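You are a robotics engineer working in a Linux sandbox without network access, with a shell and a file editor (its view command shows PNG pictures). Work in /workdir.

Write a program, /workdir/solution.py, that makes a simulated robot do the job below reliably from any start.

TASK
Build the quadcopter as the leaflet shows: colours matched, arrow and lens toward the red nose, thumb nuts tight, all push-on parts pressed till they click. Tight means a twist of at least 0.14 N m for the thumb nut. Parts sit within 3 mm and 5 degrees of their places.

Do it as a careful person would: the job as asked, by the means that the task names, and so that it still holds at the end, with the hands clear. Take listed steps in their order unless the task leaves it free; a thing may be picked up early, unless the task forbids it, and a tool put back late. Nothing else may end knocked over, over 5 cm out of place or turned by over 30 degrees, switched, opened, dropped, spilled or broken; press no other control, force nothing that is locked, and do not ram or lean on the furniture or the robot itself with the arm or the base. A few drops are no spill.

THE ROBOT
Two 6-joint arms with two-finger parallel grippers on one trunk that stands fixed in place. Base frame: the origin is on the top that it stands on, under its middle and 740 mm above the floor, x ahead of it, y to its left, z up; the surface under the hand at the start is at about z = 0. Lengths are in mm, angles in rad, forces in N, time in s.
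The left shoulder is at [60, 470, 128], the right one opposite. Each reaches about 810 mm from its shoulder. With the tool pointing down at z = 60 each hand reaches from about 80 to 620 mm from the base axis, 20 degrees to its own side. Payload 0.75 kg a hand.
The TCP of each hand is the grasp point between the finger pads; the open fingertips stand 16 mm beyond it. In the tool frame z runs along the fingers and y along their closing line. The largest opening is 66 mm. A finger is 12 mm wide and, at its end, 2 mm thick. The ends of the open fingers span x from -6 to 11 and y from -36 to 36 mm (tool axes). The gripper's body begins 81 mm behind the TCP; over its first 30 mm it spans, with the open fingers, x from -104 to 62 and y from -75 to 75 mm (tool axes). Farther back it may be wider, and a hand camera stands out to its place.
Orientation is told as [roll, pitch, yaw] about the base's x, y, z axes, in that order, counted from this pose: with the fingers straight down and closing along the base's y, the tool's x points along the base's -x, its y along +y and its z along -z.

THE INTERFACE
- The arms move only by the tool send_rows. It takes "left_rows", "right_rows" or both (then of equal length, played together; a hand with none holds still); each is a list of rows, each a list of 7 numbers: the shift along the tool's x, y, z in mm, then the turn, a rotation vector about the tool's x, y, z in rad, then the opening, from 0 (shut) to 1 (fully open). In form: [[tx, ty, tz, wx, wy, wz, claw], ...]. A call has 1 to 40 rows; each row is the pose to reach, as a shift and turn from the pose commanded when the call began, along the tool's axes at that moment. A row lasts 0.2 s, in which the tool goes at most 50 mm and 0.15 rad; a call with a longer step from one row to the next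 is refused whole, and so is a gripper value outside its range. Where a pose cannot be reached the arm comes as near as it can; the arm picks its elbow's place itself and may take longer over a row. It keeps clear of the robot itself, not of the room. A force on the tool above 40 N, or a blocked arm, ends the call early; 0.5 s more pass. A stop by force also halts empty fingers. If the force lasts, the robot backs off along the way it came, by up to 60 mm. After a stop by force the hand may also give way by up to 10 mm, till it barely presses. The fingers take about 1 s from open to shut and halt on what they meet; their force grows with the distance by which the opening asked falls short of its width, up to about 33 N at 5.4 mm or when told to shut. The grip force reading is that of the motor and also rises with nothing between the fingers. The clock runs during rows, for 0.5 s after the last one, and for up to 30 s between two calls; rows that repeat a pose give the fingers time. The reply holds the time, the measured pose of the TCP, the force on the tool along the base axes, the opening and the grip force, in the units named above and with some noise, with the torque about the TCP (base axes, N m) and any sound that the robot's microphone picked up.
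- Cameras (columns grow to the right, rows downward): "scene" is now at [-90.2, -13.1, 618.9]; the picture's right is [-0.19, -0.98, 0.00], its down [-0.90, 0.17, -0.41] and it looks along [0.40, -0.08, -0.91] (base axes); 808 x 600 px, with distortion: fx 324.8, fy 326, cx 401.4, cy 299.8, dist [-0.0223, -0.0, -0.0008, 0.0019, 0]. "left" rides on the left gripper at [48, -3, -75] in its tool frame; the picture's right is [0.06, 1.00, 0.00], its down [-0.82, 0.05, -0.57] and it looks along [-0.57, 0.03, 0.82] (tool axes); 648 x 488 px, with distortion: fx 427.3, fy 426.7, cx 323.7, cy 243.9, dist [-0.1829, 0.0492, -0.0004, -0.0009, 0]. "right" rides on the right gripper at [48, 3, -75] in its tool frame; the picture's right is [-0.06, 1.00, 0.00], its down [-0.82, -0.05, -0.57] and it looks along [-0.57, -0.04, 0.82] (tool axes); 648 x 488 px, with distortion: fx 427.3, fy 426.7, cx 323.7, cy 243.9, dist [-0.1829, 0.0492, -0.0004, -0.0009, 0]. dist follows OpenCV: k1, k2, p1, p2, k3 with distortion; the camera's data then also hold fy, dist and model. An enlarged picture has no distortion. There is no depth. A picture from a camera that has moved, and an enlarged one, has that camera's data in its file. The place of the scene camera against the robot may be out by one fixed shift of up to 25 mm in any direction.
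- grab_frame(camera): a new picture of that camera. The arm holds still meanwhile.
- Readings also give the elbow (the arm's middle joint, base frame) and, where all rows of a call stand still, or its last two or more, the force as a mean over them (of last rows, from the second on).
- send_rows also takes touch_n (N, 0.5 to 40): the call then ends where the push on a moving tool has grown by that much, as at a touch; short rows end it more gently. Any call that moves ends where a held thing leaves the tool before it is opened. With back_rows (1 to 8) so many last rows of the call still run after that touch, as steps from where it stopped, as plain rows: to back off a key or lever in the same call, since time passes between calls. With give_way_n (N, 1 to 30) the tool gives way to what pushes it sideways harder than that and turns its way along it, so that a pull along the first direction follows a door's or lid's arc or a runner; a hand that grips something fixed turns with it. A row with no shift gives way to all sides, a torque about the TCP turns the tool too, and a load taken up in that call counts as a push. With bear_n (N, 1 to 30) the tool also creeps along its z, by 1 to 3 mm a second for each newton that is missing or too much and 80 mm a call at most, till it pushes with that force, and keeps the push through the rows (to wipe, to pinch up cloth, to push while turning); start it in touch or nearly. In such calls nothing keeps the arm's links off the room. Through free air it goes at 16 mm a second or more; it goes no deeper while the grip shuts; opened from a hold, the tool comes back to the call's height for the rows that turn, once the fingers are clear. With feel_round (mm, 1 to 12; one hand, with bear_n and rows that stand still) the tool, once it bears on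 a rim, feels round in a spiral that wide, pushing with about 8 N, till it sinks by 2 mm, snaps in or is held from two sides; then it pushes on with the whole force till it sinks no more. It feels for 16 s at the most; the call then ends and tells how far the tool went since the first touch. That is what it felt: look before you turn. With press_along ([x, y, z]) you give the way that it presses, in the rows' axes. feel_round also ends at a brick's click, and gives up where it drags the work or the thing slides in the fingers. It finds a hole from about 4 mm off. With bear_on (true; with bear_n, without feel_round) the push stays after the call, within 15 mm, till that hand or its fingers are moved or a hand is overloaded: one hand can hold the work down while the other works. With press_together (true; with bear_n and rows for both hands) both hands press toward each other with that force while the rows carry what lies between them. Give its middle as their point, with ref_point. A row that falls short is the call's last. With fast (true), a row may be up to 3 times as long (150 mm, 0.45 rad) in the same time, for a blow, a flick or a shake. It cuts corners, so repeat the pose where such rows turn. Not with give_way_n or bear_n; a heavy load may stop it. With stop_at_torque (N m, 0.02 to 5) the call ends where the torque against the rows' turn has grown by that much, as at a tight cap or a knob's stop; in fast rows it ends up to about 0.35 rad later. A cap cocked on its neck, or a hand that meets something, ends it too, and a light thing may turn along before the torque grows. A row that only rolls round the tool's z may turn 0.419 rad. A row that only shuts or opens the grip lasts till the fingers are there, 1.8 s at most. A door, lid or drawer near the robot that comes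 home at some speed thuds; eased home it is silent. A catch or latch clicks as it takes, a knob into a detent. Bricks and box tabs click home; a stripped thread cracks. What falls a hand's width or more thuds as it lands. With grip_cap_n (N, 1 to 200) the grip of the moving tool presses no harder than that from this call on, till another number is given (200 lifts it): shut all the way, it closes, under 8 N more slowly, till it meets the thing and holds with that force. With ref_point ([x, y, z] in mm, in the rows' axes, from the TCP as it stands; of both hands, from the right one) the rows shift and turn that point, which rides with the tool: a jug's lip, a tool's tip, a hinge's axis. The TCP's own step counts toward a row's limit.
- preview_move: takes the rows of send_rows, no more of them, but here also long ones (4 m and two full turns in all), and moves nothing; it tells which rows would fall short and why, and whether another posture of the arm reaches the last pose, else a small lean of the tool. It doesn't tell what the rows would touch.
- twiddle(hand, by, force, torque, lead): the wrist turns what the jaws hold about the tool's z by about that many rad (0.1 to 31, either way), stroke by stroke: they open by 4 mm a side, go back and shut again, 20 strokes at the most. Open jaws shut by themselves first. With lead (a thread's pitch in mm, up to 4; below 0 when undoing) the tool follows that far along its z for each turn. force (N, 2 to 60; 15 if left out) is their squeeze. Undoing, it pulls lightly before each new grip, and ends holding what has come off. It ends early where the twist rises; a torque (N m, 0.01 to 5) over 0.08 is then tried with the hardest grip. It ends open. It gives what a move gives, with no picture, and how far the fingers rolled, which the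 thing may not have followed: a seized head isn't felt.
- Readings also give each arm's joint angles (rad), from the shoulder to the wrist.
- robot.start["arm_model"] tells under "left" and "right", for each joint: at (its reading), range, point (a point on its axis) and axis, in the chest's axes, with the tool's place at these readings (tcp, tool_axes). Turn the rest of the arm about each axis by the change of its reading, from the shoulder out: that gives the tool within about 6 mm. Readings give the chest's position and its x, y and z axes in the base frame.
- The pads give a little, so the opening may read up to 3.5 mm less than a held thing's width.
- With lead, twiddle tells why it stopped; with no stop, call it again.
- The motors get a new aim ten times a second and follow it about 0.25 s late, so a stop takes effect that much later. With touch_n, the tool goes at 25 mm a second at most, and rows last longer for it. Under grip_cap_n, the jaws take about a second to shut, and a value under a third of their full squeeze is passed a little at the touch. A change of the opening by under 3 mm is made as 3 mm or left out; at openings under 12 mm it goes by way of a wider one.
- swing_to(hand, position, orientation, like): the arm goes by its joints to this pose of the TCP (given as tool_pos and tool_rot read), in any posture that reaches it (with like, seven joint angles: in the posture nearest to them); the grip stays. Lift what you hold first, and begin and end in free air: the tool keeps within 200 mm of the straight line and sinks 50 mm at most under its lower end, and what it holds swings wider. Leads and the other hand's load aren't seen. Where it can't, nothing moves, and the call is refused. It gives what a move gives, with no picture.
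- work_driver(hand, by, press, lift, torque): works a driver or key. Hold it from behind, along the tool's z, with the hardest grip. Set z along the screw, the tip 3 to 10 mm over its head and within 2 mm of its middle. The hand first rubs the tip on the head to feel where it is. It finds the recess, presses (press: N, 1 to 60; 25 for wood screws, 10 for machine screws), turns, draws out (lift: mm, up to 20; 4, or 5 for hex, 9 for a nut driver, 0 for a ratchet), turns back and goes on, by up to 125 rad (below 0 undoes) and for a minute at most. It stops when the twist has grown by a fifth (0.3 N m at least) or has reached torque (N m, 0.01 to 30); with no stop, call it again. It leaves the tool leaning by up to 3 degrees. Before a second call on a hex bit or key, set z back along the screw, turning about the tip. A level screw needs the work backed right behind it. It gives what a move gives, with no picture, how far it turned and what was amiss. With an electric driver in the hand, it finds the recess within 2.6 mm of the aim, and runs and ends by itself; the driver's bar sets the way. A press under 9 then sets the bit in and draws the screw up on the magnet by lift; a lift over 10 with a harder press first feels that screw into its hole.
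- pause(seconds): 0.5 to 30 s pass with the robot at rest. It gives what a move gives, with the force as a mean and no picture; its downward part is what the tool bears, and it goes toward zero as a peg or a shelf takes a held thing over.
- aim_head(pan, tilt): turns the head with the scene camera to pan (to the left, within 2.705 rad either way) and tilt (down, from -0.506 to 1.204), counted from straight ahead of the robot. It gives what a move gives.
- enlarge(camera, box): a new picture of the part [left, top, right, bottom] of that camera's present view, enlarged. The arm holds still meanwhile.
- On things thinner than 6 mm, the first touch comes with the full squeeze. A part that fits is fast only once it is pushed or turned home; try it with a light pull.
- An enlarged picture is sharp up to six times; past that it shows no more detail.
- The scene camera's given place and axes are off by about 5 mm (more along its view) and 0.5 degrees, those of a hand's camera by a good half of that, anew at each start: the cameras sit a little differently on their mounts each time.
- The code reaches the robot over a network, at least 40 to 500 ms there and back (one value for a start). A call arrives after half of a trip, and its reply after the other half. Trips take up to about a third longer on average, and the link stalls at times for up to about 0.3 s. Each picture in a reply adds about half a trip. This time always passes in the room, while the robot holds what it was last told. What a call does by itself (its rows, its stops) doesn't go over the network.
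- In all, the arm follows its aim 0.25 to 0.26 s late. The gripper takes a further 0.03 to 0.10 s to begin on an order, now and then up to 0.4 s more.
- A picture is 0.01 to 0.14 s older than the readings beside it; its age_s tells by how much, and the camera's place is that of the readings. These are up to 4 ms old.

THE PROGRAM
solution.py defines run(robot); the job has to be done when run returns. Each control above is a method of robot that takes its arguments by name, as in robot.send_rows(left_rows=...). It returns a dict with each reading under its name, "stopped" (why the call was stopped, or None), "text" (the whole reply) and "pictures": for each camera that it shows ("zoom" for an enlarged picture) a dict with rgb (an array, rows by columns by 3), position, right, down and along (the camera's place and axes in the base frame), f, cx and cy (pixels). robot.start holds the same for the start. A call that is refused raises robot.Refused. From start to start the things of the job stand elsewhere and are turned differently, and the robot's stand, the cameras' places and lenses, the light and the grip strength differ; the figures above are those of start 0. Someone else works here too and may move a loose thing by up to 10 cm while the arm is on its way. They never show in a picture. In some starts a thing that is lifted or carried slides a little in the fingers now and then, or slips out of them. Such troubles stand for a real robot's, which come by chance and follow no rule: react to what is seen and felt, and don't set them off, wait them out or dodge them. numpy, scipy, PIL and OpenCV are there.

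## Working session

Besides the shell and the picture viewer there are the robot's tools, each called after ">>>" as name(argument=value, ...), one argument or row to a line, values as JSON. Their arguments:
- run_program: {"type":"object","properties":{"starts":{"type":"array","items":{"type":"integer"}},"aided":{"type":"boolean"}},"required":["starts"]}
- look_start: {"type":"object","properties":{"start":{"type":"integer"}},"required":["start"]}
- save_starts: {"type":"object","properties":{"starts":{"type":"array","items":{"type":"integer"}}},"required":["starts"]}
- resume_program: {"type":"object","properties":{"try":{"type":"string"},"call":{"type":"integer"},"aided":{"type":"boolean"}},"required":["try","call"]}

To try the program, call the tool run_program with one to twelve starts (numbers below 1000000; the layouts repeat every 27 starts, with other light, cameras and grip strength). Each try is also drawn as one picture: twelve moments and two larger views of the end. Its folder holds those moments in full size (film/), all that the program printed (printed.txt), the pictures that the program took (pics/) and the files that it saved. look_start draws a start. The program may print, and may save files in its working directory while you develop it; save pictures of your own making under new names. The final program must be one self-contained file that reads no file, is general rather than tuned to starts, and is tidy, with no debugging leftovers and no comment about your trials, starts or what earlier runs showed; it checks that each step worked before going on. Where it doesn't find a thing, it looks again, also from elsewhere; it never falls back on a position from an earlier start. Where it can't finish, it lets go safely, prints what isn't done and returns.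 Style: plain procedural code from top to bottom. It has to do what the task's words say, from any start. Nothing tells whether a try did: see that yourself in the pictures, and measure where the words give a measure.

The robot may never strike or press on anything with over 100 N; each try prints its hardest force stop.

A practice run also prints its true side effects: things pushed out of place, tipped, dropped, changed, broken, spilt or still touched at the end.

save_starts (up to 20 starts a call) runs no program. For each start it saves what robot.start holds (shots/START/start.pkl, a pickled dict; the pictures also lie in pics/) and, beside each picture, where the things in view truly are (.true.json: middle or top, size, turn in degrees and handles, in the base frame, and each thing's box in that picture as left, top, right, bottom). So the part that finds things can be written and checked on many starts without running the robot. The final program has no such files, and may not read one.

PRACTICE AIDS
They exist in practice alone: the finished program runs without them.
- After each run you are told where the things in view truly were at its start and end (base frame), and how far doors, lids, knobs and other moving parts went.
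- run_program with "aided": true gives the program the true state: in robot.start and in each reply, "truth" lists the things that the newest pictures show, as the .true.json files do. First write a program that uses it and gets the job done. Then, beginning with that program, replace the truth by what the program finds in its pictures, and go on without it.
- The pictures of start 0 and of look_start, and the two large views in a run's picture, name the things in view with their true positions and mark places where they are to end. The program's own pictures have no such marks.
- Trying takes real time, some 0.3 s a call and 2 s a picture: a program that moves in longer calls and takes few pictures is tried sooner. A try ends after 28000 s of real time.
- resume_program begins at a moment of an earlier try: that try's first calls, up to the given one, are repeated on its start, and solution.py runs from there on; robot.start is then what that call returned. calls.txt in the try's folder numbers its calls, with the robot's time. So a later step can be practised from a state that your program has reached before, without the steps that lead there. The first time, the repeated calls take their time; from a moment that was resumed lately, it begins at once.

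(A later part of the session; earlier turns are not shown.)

```bash
cd /workdir/runs; for s in 3 4 5; do echo "=== $s"; grep -E "#####|SETBACK|STOP|===== |Traceback|Error" 050_start$s/dbg.txt | cut -c1-210; done
```

```text
=== 3
[52] ##### DROPPED purple arm [170.   280.    60.92]
[61] ##### TIPPED purple arm down [-0.07  1.    0.07] [175.8  279.89  11.79] [('motor arm', [174.0, 281.0, 12.0], 'tilt', 93, 131.0)]
[61] ===== carry purple arm 15.1 left [175.8  279.89  11.79] [265.92 290.25]
[92] ##### TIPPED purple arm down [-0.07  1.    0.07] [232.91 303.85  11.8 ] [('motor arm', [231.0, 305.0, 12.0], 'tilt', 93, 140.0)]
[92] ===== carry purple arm 15.0 left [232.91 303.85  11.8 ] [265.92 290.25]
[121] ##### TIPPED purple arm down [-0.07  1.    0.07] [231.97 300.78  11.79] [('motor arm', [230.0, 302.0, 12.0], 'tilt', 93, 139.0)]
[121] ===== carry purple arm 15.0 left [231.97 300.78  11.79] [265.92 290.25]
[149] ##### TIPPED purple arm down [-0.07  1.    0.07] [232.79 302.36  11.79] [('motor arm', [230.0, 303.0, 12.0], 'tilt', 93, 139.0)]
[149] ===== carry purple arm 15.0 left [232.79 302.36  11.79] [265.92 290.25]
[164]    STOP left [204.5, 304.3, 74.7] [0.073, -0.798, 0.752] [-0.3, 1.0, -0.6] [1.389, 0.024, 0.0, 2.334, -0.606, 1.393, 2.473] rows 3
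[164] SETBACK the purple arm slipped out of the fingers
[176] ##### END purple arm down [-0.1 -0.  -1. ] [222.26 289.09  19.54] [('motor arm', [221.0, 290.0, 19.0], 'tilt', 6, 156.0)]
[192] ##### DROPPED nut [ 370.   -160.     58.14]
[237] SETBACK the nut is not to be seen on the table
[248] ##### TIPPED nut down [ 1. -0.  0.] [ 388.09 -145.97    9.75] [('thumb nut', [388.0, -142.0, 10.0], 'tilt', 90, -164.0)]
[248] ===== carry nut 1.1 right [ 388.09 -145.97    9.75] [370. 140.]
[252] SETBACK the nut is not where it was
[262] ##### TIPPED nut down [ 1.  0. -0.] [ 387.52 -145.08    9.75] []
[262] ===== carry nut 3.0 right [ 387.52 -145.08    9.75] [370. 140.]
[296] ##### END nut down [ 0.  0. -1.] [371.81 139.02   6.53] [('thumb nut', [370.0, 144.0, 7.0], 'tilt', 0, 157.0)]
[318] ##### DROPPED purple propeller [ 290.   -340.     57.32]
[334] ##### TIPPED purple propeller down [0.   1.   0.08] [ 178.25 -351.75    7.58] [('propeller', [180.0, -347.0, 8.0], 'tilt', 89, 98.0)]
[334] ===== carry purple propeller 2.4 right [ 178.25 -351.75    7.58] [ 270. -240.]
[349] SETBACK the right hand is held up
[351] ##### TIPPED purple propeller down [0.   1.   0.08] [ 179.55 -350.61    7.53] [('propeller', [176.0, -348.0, 8.0], 'tilt', 89, 96.0)]
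[351] ===== carry purple propeller 4.4 right [ 179.55 -350.61    7.53] [ 270. -240.]
[365]    STOP right [193.5, -345.9, 22.8] [-0.032, 0.661, 0.039] [1.5, -0.4, 5.3] [0.485, 0.148, 0.0, 2.325, 0.25, 1.3, 0.29] rows 2
[365] SETBACK the right hand met something
[367] ##### TIPPED purple propeller down [-0.    1.    0.08] [ 175.44 -350.77    7.53] [('propeller', [173.0, -347.0, 8.0], 'tilt', 89, 95.0)]
[367] ===== carry purple propeller 6.4 right [ 175.44 -350.77    7.53] [ 270. -240.]
[381] SETBACK the right hand is held up
[383] ##### TIPPED purple propeller down [-0.    1.    0.07] [ 172.36 -350.17    7.54] [('propeller', [172.0, -346.0, 8.0], 'tilt', 89, 92.0)]
[383] ===== carry purple propeller 8.5 right [ 172.36 -350.17    7.54] [ 270. -240.]
[397] SETBACK the right hand is held up
[399] ##### TIPPED purple propeller down [-0.    1.    0.07] [ 171.1  -349.33    7.54] [('propeller', [167.0, -346.0, 8.0], 'tilt', 89, 92.0)]
[399] ===== carry purple propeller 10.5 right [ 171.1  -349.33    7.54] [ 270. -240.]
[412]    STOP right [181.6, -345.0, 23.9] [-0.033, 0.667, -0.035] [1.5, 0.6, 4.3] [0.478, 0.117, 0.0, 2.372, 0.291, 1.279, 0.326] rows 2
[412] SETBACK the right hand met something
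[414] ##### TIPPED purple propeller down [-0.    1.    0.07] [ 165.51 -348.1     7.54] [('propeller', [166.0, -345.0, 8.0], 'tilt', 89, 90.0)]
[414] ===== carry purple propeller 12.5 right [ 165.51 -348.1     7.54] [ 270. -240.]
[427]    STOP right [182.1, -344.7, 23.0] [-0.038, 0.663, -0.062] [1.5, -0.5, 4.3] [0.473, 0.115, 0.0, 2.377, 0.298, 1.272, 0.34] rows 2
[427] SETBACK the right hand met something
[429] ##### TIPPED purple propeller down [-0.    1.    0.07] [ 164.51 -347.77    7.54] [('propeller', [164.0, -345.0, 8.0], 'tilt', 89, 89.0)]
[429] ===== carry purple propeller 3.8 right [ 164.51 -347.77    7.54] [ 230. -280.]
[461] ##### END purple propeller down [ 0.  0. -1.] [ 230.4  -280.18    8.91] [('propeller', [231.0, -277.0, 9.0], 'tilt', 0, -45.0)]
[480] ##### DROPPED camera [ 270.   -220.     72.31]
[488] ##### TIPPED camera down [-0. -1. -0.] [ 369.72 -217.39   10.  ] [('drone camera', [370.0, -213.0, 10.0], 'tilt', 90, 104.0)]
[488] ===== carry camera 5.8 right [ 369.72 -217.39   10.  ] [ 306.75 -203.25]
[490] SETBACK the right arm's move was cut short
[490] ##### TIPPED camera down [-0. -1. -0.] [ 369.72 -217.39   10.  ] [('drone camera', [370.0, -213.0, 10.0], 'tilt', 90, 104.0)]
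[490] ===== carry camera 7.8 right [ 369.72 -217.39   10.  ] [ 306.75 -203.25]
[491] SETBACK the right arm's move was cut short
[491] ##### TIPPED camera down [-0. -1. -0.] [ 369.72 -217.39   10.  ] [('drone camera', [370.0, -213.0, 10.0], 'tilt', 90, 104.0)]
[491] ===== carry camera 9.9 right [ 369.72 -217.39   10.  ] [ 306.75 -203.25]
[492] SETBACK the right arm's move was cut short
[492] ##### TIPPED camera down [-0. -1. -0.] [ 369.72 -217.39   10.  ] [('drone camera', [370.0, -213.0, 10.0], 'tilt', 90, 104.0)]
[492] ===== carry camera 12.0 right [ 369.72 -217.39   10.  ] [ 306.75 -203.25]
[493] SETBACK the right arm's move was cut short
[493] ##### TIPPED camera down [-0. -1. -0.] [ 369.72 -217.39   10.  ] [('drone camera', [370.0, -213.0, 10.0], 'tilt', 90, 104.0)]
[493] ===== carry camera 14.0 right [ 369.72 -217.39   10.  ] [ 306.75 -203.25]
[494] SETBACK the right arm's move was cut short
[494] ##### TIPPED camera down [-0. -1. -0.] [ 369.72 -217.39   10.  ] [('drone camera', [370.0, -213.0, 10.0], 'tilt', 90, 104.0)]
[494] ===== carry camera 16.1 right [ 369.72 -217.39   10.  ] [ 306.75 -203.25]
[495] SETBACK the right arm's move was cut short
[495] ##### TIPPED camera down [-0. -1. -0.] [ 369.72 -217.39   10.  ] [('drone camera', [370.0, -213.0, 10.0], 'tilt', 90, 104.0)]
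[495] ===== carry camera 18.2 right [ 369.72 -217.39   10.  ] [ 306.75 -203.25]
[496] SETBACK the right arm's move was cut short
[496] ##### TIPPED camera down [-0. -1. -0.] [ 369.72 -217.39   10.  ] [('drone camera', [370.0, -213.0, 10.0], 'tilt', 90, 104.0)]
[496] ===== carry camera 20.2 right [ 369.72 -217.39   10.  ] [ 306.75 -203.25]
[497] SETBACK the right arm's move was cut short
[497] ##### TIPPED camera down [-0. -1. -0.] [ 369.72 -217.39   10.  ] [('drone camera', [370.0, -213.0, 10.0], 'tilt', 90, 104.0)]
[497] ===== carry camera 22.3 right [ 369.72 -217.39   10.  ] [ 306.75 -203.25]
[498] SETBACK the right arm's move was cut short
[498] ##### TIPPED camera down [-0. -1. -0.] [ 369.72 -217.39   10.  ] [('drone camera', [370.0, -213.0, 10.0], 'tilt', 90, 104.0)]
[498] ===== carry camera 24.4 right [ 369.72 -217.39   10.  ] [ 306.75 -203.25]
[499] SETBACK the right arm's move was cut short
[499] ##### TIPPED camera down [-0. -1. -0.] [ 369.72 -217.39   10.  ] [('drone camera', [370.0, -213.0, 10.0], 'tilt', 90, 104.0)]
[499] ===== carry camera 26.4 right [ 369.72 -217.39   10.  ] [ 306.75 -203.25]
[500] SETBACK the right arm's move was cut short
[500] ##### TIPPED camera down [-0. -1. -0.] [ 369.72 -217.39   10.  ] [('drone camera', [370.0, -213.0, 10.0], 'tilt', 90, 104.0)]
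[500] ===== carry camera 28.5 right [ 369.72 -217.39   10.  ] [ 306.75 -203.25]
[501] SETBACK the right arm's move was cut short
[504] ##### END camera down [-0. -1. -0.] [ 369.72 -217.39   10.  ] [('drone camera', [370.0, -213.0, 10.0], 'tilt', 90, 104.0)]
[525] ##### DROPPED orange arm [110.   240.    58.23]
[534] ##### TIPPED orange arm down [-0.07  1.    0.07] [113.58 221.64  11.75] [('motor arm', [112.0, 223.0, 12.0], 'tilt', 93, 146.0)]
[534] ===== carry orange arm 1.6 left [113.58 221.64  11.75] [452.97 377.03]
[553]    STOP left [133.8, 225.7, 147.1] [0.136, 0.66, -1.925] [-0.3, -0.2, 0.5] [1.552, 0.051, 0.0, 1.937, -0.36, 1.728, -0.37] rows 21
[553] SETBACK the orange arm slipped out of the fingers
[558] ##### TIPPED orange arm down [-0.07  1.    0.07] [106.59 210.75  11.81] [('motor arm', [106.0, 211.0, 12.0], 'tilt', 93, 63.0)]
[558] ===== carry orange arm 2.0 left [106.59 210.75  11.81] [452.97 357.03]
[594] ##### END orange arm down [-0.1   0.   -0.99] [432.45 379.56  19.6 ] [('motor arm', [428.0, 381.0, 19.0], 'tilt', 6, 135.0)]
[611] ##### DROPPED nut [330.   260.    74.92]
[622] ##### END nut down [ 0. -0. -1.] [358.36 243.33   6.52] [('thumb nut', [356.0, 245.0, 7.0], 'tilt', 180, 101.0)]
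=== 4
[49] SETBACK in drop the left arm's move was cut short
[65] ##### END purple arm down [-0.1   0.   -0.99] [407.88 278.57  19.59] [('motor arm', [408.0, 276.0, 19.0], 'tilt', 6, 0.0)]
[83] ##### DROPPED nut [ 310.   -360.     53.76]
[93] ##### TIPPED nut down [ 1. -0.  0.] [ 300.35 -376.11    9.74] []
[93] ===== carry nut 16.0 right [ 300.35 -376.11    9.74] [ 314.61 -364.61]
[123] ##### TIPPED nut down [ 1. -0. -0.] [ 311.92 -359.53    9.74] []
[123] ===== carry nut 6.9 right [ 311.92 -359.53    9.74] [ 370. -360.]
[127] SETBACK the nut lies otherwise than it did
[129] ##### TIPPED nut down [1. 0. 0.] [ 313.16 -357.95    9.75] []
[129] ===== carry nut 8.3 right [ 313.16 -357.95    9.75] [ 310. -360.]
[133] SETBACK the nut is not where it was
[140] ##### TIPPED nut down [ 1. -0.  0.] [ 312.14 -360.44    9.74] []
[140] ===== carry nut 9.8 right [ 312.14 -360.44    9.74] [ 370. -360.]
[143] SETBACK the nut lies otherwise than it did
[145] ##### TIPPED nut down [1. 0. 0.] [ 312.26 -357.9     9.77] []
[145] ===== carry nut 10.5 right [ 312.26 -357.9     9.77] [ 310. -360.]
[149] SETBACK the nut lies otherwise than it did
[151] ##### TIPPED nut down [ 1. -0. -0.] [ 311.95 -359.61    9.74] []
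[151] ===== carry nut 19.1 right [ 311.95 -359.61    9.74] [ 310.   -366.52]
[155] SETBACK the nut lies otherwise than it did
[157] ##### TIPPED nut down [ 1.  0. -0.] [ 310.99 -358.13    9.76] []
[157] ===== carry nut 11.2 right [ 310.99 -358.13    9.76] [ 310. -300.]
[160] SETBACK the nut is not where it was
[166] ##### TIPPED nut down [1. 0. 0.] [ 312.24 -360.06    9.74] []
[166] ===== carry nut 20.4 right [ 312.24 -360.06    9.74] [ 310.   -366.52]
[169] SETBACK the nut lies otherwise than it did
[171] ##### TIPPED nut down [ 1. -0. -0.] [ 310.91 -358.18    9.8 ] []
[171] ===== carry nut 20.9 right [ 310.91 -358.18    9.8 ] [ 310.   -366.52]
[174] SETBACK the nut lies otherwise than it did
[176] ##### TIPPED nut down [ 1. -0.  0.] [ 311.38 -358.89    9.74] []
[176] ===== carry nut 22.8 right [ 311.38 -358.89    9.74] [ 370.   -366.52]
[180] SETBACK the nut lies otherwise than it did
[182] ##### TIPPED nut down [1. 0. 0.] [ 309.47 -357.04    9.75] []
[182] ===== carry nut 23.5 right [ 309.47 -357.04    9.75] [ 314.61 -304.61]
[185] SETBACK the nut is not where it was
[191] ##### TIPPED nut down [ 1. -0. -0.] [ 311.76 -359.68    9.75] []
[191] ===== carry nut 24.0 right [ 311.76 -359.68    9.75] [ 370.   -366.52]
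[224] ##### END nut down [ 1.  0. -0.] [ 371.21 -361.16    9.74] []
[244] ##### DROPPED orange propeller [ 150.   -200.     55.56]
[252] ##### TIPPED orange propeller down [0.   1.   0.08] [  81.88 -138.83    7.58] [('propeller', [80.0, -144.0, 8.0], 'tilt', 89, -32.0)]
[252] ===== carry orange propeller 1.5 left [  81.88 -138.83    7.58] [390. 380.]
[268] SETBACK the left hand is held up
[270] ##### TIPPED orange propeller down [0.   1.   0.08] [  82.65 -143.87    7.61] [('propeller', [79.0, -150.0, 8.0], 'tilt', 89, -31.0)]
[270] ===== carry orange propeller 2.9 left [  82.65 -143.87    7.61] [330. 380.]
[284] SETBACK the left hand is held up
[286] ##### TIPPED orange propeller down [0.   1.   0.07] [  81.24 -149.36    7.62] [('propeller', [78.0, -155.0, 8.0], 'tilt', 89, -28.0)]
[286] ===== carry orange propeller 5.0 left [  81.24 -149.36    7.62] [330. 380.]
[299] SETBACK the left hand is held up
[301] ##### TIPPED orange propeller down [0.   1.   0.07] [  80.61 -154.53    7.62] [('propeller', [78.0, -157.0, 8.0], 'tilt', 89, -28.0)]
[301] ===== carry orange propeller 7.2 left [  80.61 -154.53    7.62] [330. 380.]
[315] SETBACK the left hand is held up
[317] ##### TIPPED orange propeller down [0.01 1.   0.07] [  80.07 -156.92    7.63] [('propeller', [76.0, -162.0, 8.0], 'tilt', 89, -28.0)]
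[317] ===== carry orange propeller 9.3 left [  80.07 -156.92    7.63] [330. 380.]
[330] SETBACK the left hand is held up
[332] ##### TIPPED orange propeller down [0.01 1.   0.07] [  78.32 -161.91    7.66] [('propeller', [76.0, -167.0, 8.0], 'tilt', 89, -27.0)]
[332] ===== carry orange propeller 4.8 left [  78.32 -161.91    7.66] [110. 220.]
[366] ##### END orange propeller down [-0.  0. -1.] [108.01 218.72   8.93] [('propeller', [107.0, 219.0, 9.0], 'tilt', 0, 45.0)]
[388] ##### DROPPED camera [ 310.   -400.     61.74]
[402] ##### TIPPED camera down [-1. -0.  0.] [ 288.65 -520.77   14.6 ] [('drone camera', [284.0, -521.0, 15.0], 'tilt', 90, 24.0)]
[402] ===== carry camera 3.2 right [ 288.65 -520.77   14.6 ] [ 310.  -395.4]
[436] ##### END camera down [ 0. -0. -1.] [ 307.87 -399.51   11.  ] [('drone camera', [303.0, -400.0, 11.0], 'tilt', 0, 0.0)]
[457] ##### DROPPED purple arm [390.   280.    51.23]
[466] ##### TIPPED purple arm down [-0.07 -1.    0.07] [412.52 289.11  11.78] [('motor arm', [411.0, 285.0, 12.0], 'tilt', 93, 159.0)]
[466] ===== carry purple arm 5.9 left [412.52 289.11  11.78] [377.51 280.  ]
[498] ##### END purple arm down [-0.1   0.   -0.99] [410.36 279.12  19.61] [('motor arm', [407.0, 275.0, 19.0], 'tilt', 6, 1.0)]
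[517] ##### DROPPED nut [ 230.   -140.     58.18]
[527] ##### TIPPED nut down [ 1. -0. -0.] [ 371.16 -361.66    9.75] []
[527] ===== carry nut 6.9 right [ 371.16 -361.66    9.75] [ 370. -360.]
[532] SETBACK the nut is not where it was
[539] ##### TIPPED nut down [ 1. -0.  0.] [ 371.33 -361.26    9.74] []
[539] ===== carry nut 6.9 right [ 371.33 -361.26    9.74] [ 370. -360.]
[542] SETBACK the nut is not where it was
[548] ##### TIPPED nut down [1. 0. 0.] [ 371.54 -362.4     9.76] []
[548] ===== carry nut 9.1 right [ 371.54 -362.4     9.76] [ 370. -360.]
[580] ##### END nut down [ 0.  0. -1.] [ 231.65 -138.09    6.54] []
=== 5
[50] ##### DROPPED orange arm [230.   300.    60.24]
[59] ##### TIPPED orange arm down [-0.07 -1.    0.07] [195.34 306.39  11.79] [('motor arm', [195.0, 309.0, 12.0], 'tilt', 93, -35.0)]
[59] ===== carry orange arm 0.9 left [195.34 306.39  11.79] [187.03 242.97]
[93] ##### END orange arm down [-0.1 -0.  -1. ] [209.28 217.76  19.56] [('motor arm', [208.0, 221.0, 19.0], 'tilt', 6, -44.0)]
[110] ##### DROPPED nut [ 310.   -300.     67.46]
[123] ##### END nut down [-0.  0. -1.] [ 338.77 -325.8     6.52] [('thumb nut', [342.0, -319.0, 7.0], 'tilt', 180, -172.0)]
[144] ##### DROPPED orange propeller [ 410.   -400.     67.02]
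[153] ##### TIPPED orange propeller down [-0.    1.    0.08] [ 389.84 -309.94    7.59] []
[153] ===== carry orange propeller 3.1 right [ 389.84 -309.94    7.59] [ 390. -240.]
[169] SETBACK the right hand is held up
[171] ##### TIPPED orange propeller down [0.   1.   0.07] [ 392.25 -309.74    7.65] []
[171] ===== carry orange propeller 3.1 right [ 392.25 -309.74    7.65] [ 390. -240.]
[204] ##### END orange propeller down [-0.  0. -1.] [ 392.46 -236.36    8.9 ] []
[213] SETBACK in drop the right hand met something
[218] ##### END camera down [ 0.  0. -1.] [ 172.38 -403.2    11.04] [('drone camera', [178.0, -398.0, 11.0], 'tilt', 0, -6.0)]
[239] ##### DROPPED orange arm [270.   220.    72.09]
[254] SETBACK the orange arm lies otherwise than it did
[256] ##### TIPPED orange arm down [-0.07  1.    0.07] [296.61 209.94  11.89] []
[256] ===== carry orange arm 0.0 left [296.61 209.94  11.89] [237.51 200.  ]
[296] ##### END orange arm down [-0.1  -0.   -0.99] [268.6  201.28  19.59] []
[318] ##### DROPPED nut [ 330.  -400.    69.9]
[327] ##### TIPPED nut down [ 1. -0. -0.] [ 449.64 -483.14    9.74] []
[327] ===== carry nut 4.3 right [ 449.64 -483.14    9.74] [ 430. -400.]
[329] SETBACK the right arm's move was cut short
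[329] ##### TIPPED nut down [ 1. -0. -0.] [ 449.64 -483.14    9.74] []
[329] ===== carry nut 5.6 right [ 449.64 -483.14    9.74] [ 430. -400.]
[331] SETBACK the right arm's move was cut short
[331] ##### TIPPED nut down [ 1. -0. -0.] [ 449.64 -483.14    9.74] []
[331] ===== carry nut 6.4 right [ 449.64 -483.14    9.74] [ 430. -400.]
[333] SETBACK the right arm's move was cut short
[333] ##### TIPPED nut down [ 1. -0. -0.] [ 449.64 -483.14    9.74] []
[333] ===== carry nut 19.5 right [ 449.64 -483.14    9.74] [ 430.   -406.52]
[336] SETBACK the nut lies otherwise than it did
[341] ##### END nut down [ 0.  0. -1.] [ 449.84 -483.32    6.51] []
```

```bash
cd /workdir/dev; cat v.py; ls ../runs/050_start3 | grep -E "d06|s06"; ls ../runs/050_start4 | grep -E "^d0(12|13|14)"; sed -n '/^\[488\]/,/^\[492\]/p' ../runs/050_start3/dbg.txt | cut -c1-400; grep -E "^\[(329|331)\]" ../runs/050_start5/dbg.txt | cut -c1-400; grep -E "^\[(49)\]" ../runs/050_start4/dbg.txt | cut -c1-400;  grep -E "^\[(213)\]" ../runs/050_start5/dbg.txt | cut -c1-400
```

```text
import sys,glob,cv2,numpy as np,os
# v.py RUN pat [pat...] : stack debug pictures
run=sorted(glob.glob(f'/workdir/runs/{sys.argv[1]}*'))[-1]
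F=[f for p in sys.argv[2:] for f in sorted(glob.glob(f'{run}/d*{p}*.jpg'))]
I=[]
for f in F:
    a=cv2.imread(f)
    if a.shape[1]<1296: a=np.hstack([a,a*0])
    a=cv2.resize(a,None,fx=.7,fy=.7,interpolation=cv2.INTER_AREA) if len(F)>2 else a
    cv2.putText(a,os.path.basename(f),(4,16),0,.55,(0,0,0),3); cv2.putText(a,os.path.basename(f),(4,16),0,.55,(255,255,255),1); I.append(a)
c=2 if len(I)>2 else 1
while len(I)%c: I.append(I[0]*0)
cv2.imwrite('/tmp/m.png',np.vstack([np.hstack(I[i:i+c]) for i in range(0,len(I),c)]))
d0601_look2.jpg
d0607_held.jpg
d0619_lookout.jpg
d0622_end.jpg
s0622_end.pkl
d0123_down.jpg
d0127_look1.jpg
d0133_look1.jpg
d0140_lookout.jpg
d0143_look1.jpg
d0149_look1.jpg
[488] ##### TIPPED camera down [-0. -1. -0.] [ 369.72 -217.39   10.  ] [('drone camera', [370.0, -213.0, 10.0], 'tilt', 90, 104.0)]
[488] ===== carry camera 5.8 right [ 369.72 -217.39   10.  ] [ 306.75 -203.25]
[490] send_rows TEXT None ['right hand out of reach, approached as far as the arm can: row 12 (row 12: joint 5 at its end (1 is at the shoulder); short by 19.0 mm and 0.0 rad)']
[490] SETBACK the right arm's move was cut short
[490] ##### TIPPED camera down [-0. -1. -0.] [ 369.72 -217.39   10.  ] [('drone camera', [370.0, -213.0, 10.0], 'tilt', 90, 104.0)]
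[490] ===== carry camera 7.8 right [ 369.72 -217.39   10.  ] [ 306.75 -203.25]
[491] send_rows TEXT None ['right hand out of reach, approached as far as the arm can: row 1 (row 1: joint 5 at its end (1 is at the shoulder); short by 37.0 mm and 0.017 rad)']
[491] SETBACK the right arm's move was cut short
[491] ##### TIPPED camera down [-0. -1. -0.] [ 369.72 -217.39   10.  ] [('drone camera', [370.0, -213.0, 10.0], 'tilt', 90, 104.0)]
[491] ===== carry camera 9.9 right [ 369.72 -217.39   10.  ] [ 306.75 -203.25]
[492] send_rows TEXT None ['right hand out of reach, approached as far as the arm can: row 1 (row 1: joint 5 at its end (1 is at the shoulder); short by 34.0 mm and 0.017 rad)']
[329] send_rows TEXT None ['right hand out of reach, approached as far as the arm can: row 20 (row 20: joint 5 at its end (1 is at the shoulder); short by 6.0 mm and 0.0 rad)']
[329] SETBACK the right arm's move was cut short
[329] ##### TIPPED nut down [ 1. -0. -0.] [ 449.64 -483.14    9.74] []
[329] ===== carry nut 5.6 right [ 449.64 -483.14    9.74] [ 430. -400.]
[331] send_rows TEXT None ['right hand out of reach, approached as far as the arm can: row 12 (row 12: joint 5 at its end (1 is at the shoulder); short by 19.0 mm and 0.0 rad)']
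[331] SETBACK the right arm's move was cut short
[331] ##### TIPPED nut down [ 1. -0. -0.] [ 449.64 -483.14    9.74] []
[331] ===== carry nut 6.4 right [ 449.64 -483.14    9.74] [ 430. -400.]
[49] send_rows TEXT None ['left hand out of reach, approached as far as the arm can: row 13 (row 13: joint 6 at its end (1 is at the shoulder); short by 31.0 mm and 0.017 rad)']
[49] SETBACK in drop the left arm's move was cut short
[213] send_rows TEXT None ["right hand out of reach, approached as far as the arm can: row 1 (row 1: the arm would meet the robot's body; short by 5.0 mm and 0.0 rad)"]
[213] SETBACK in drop the right hand met something
```

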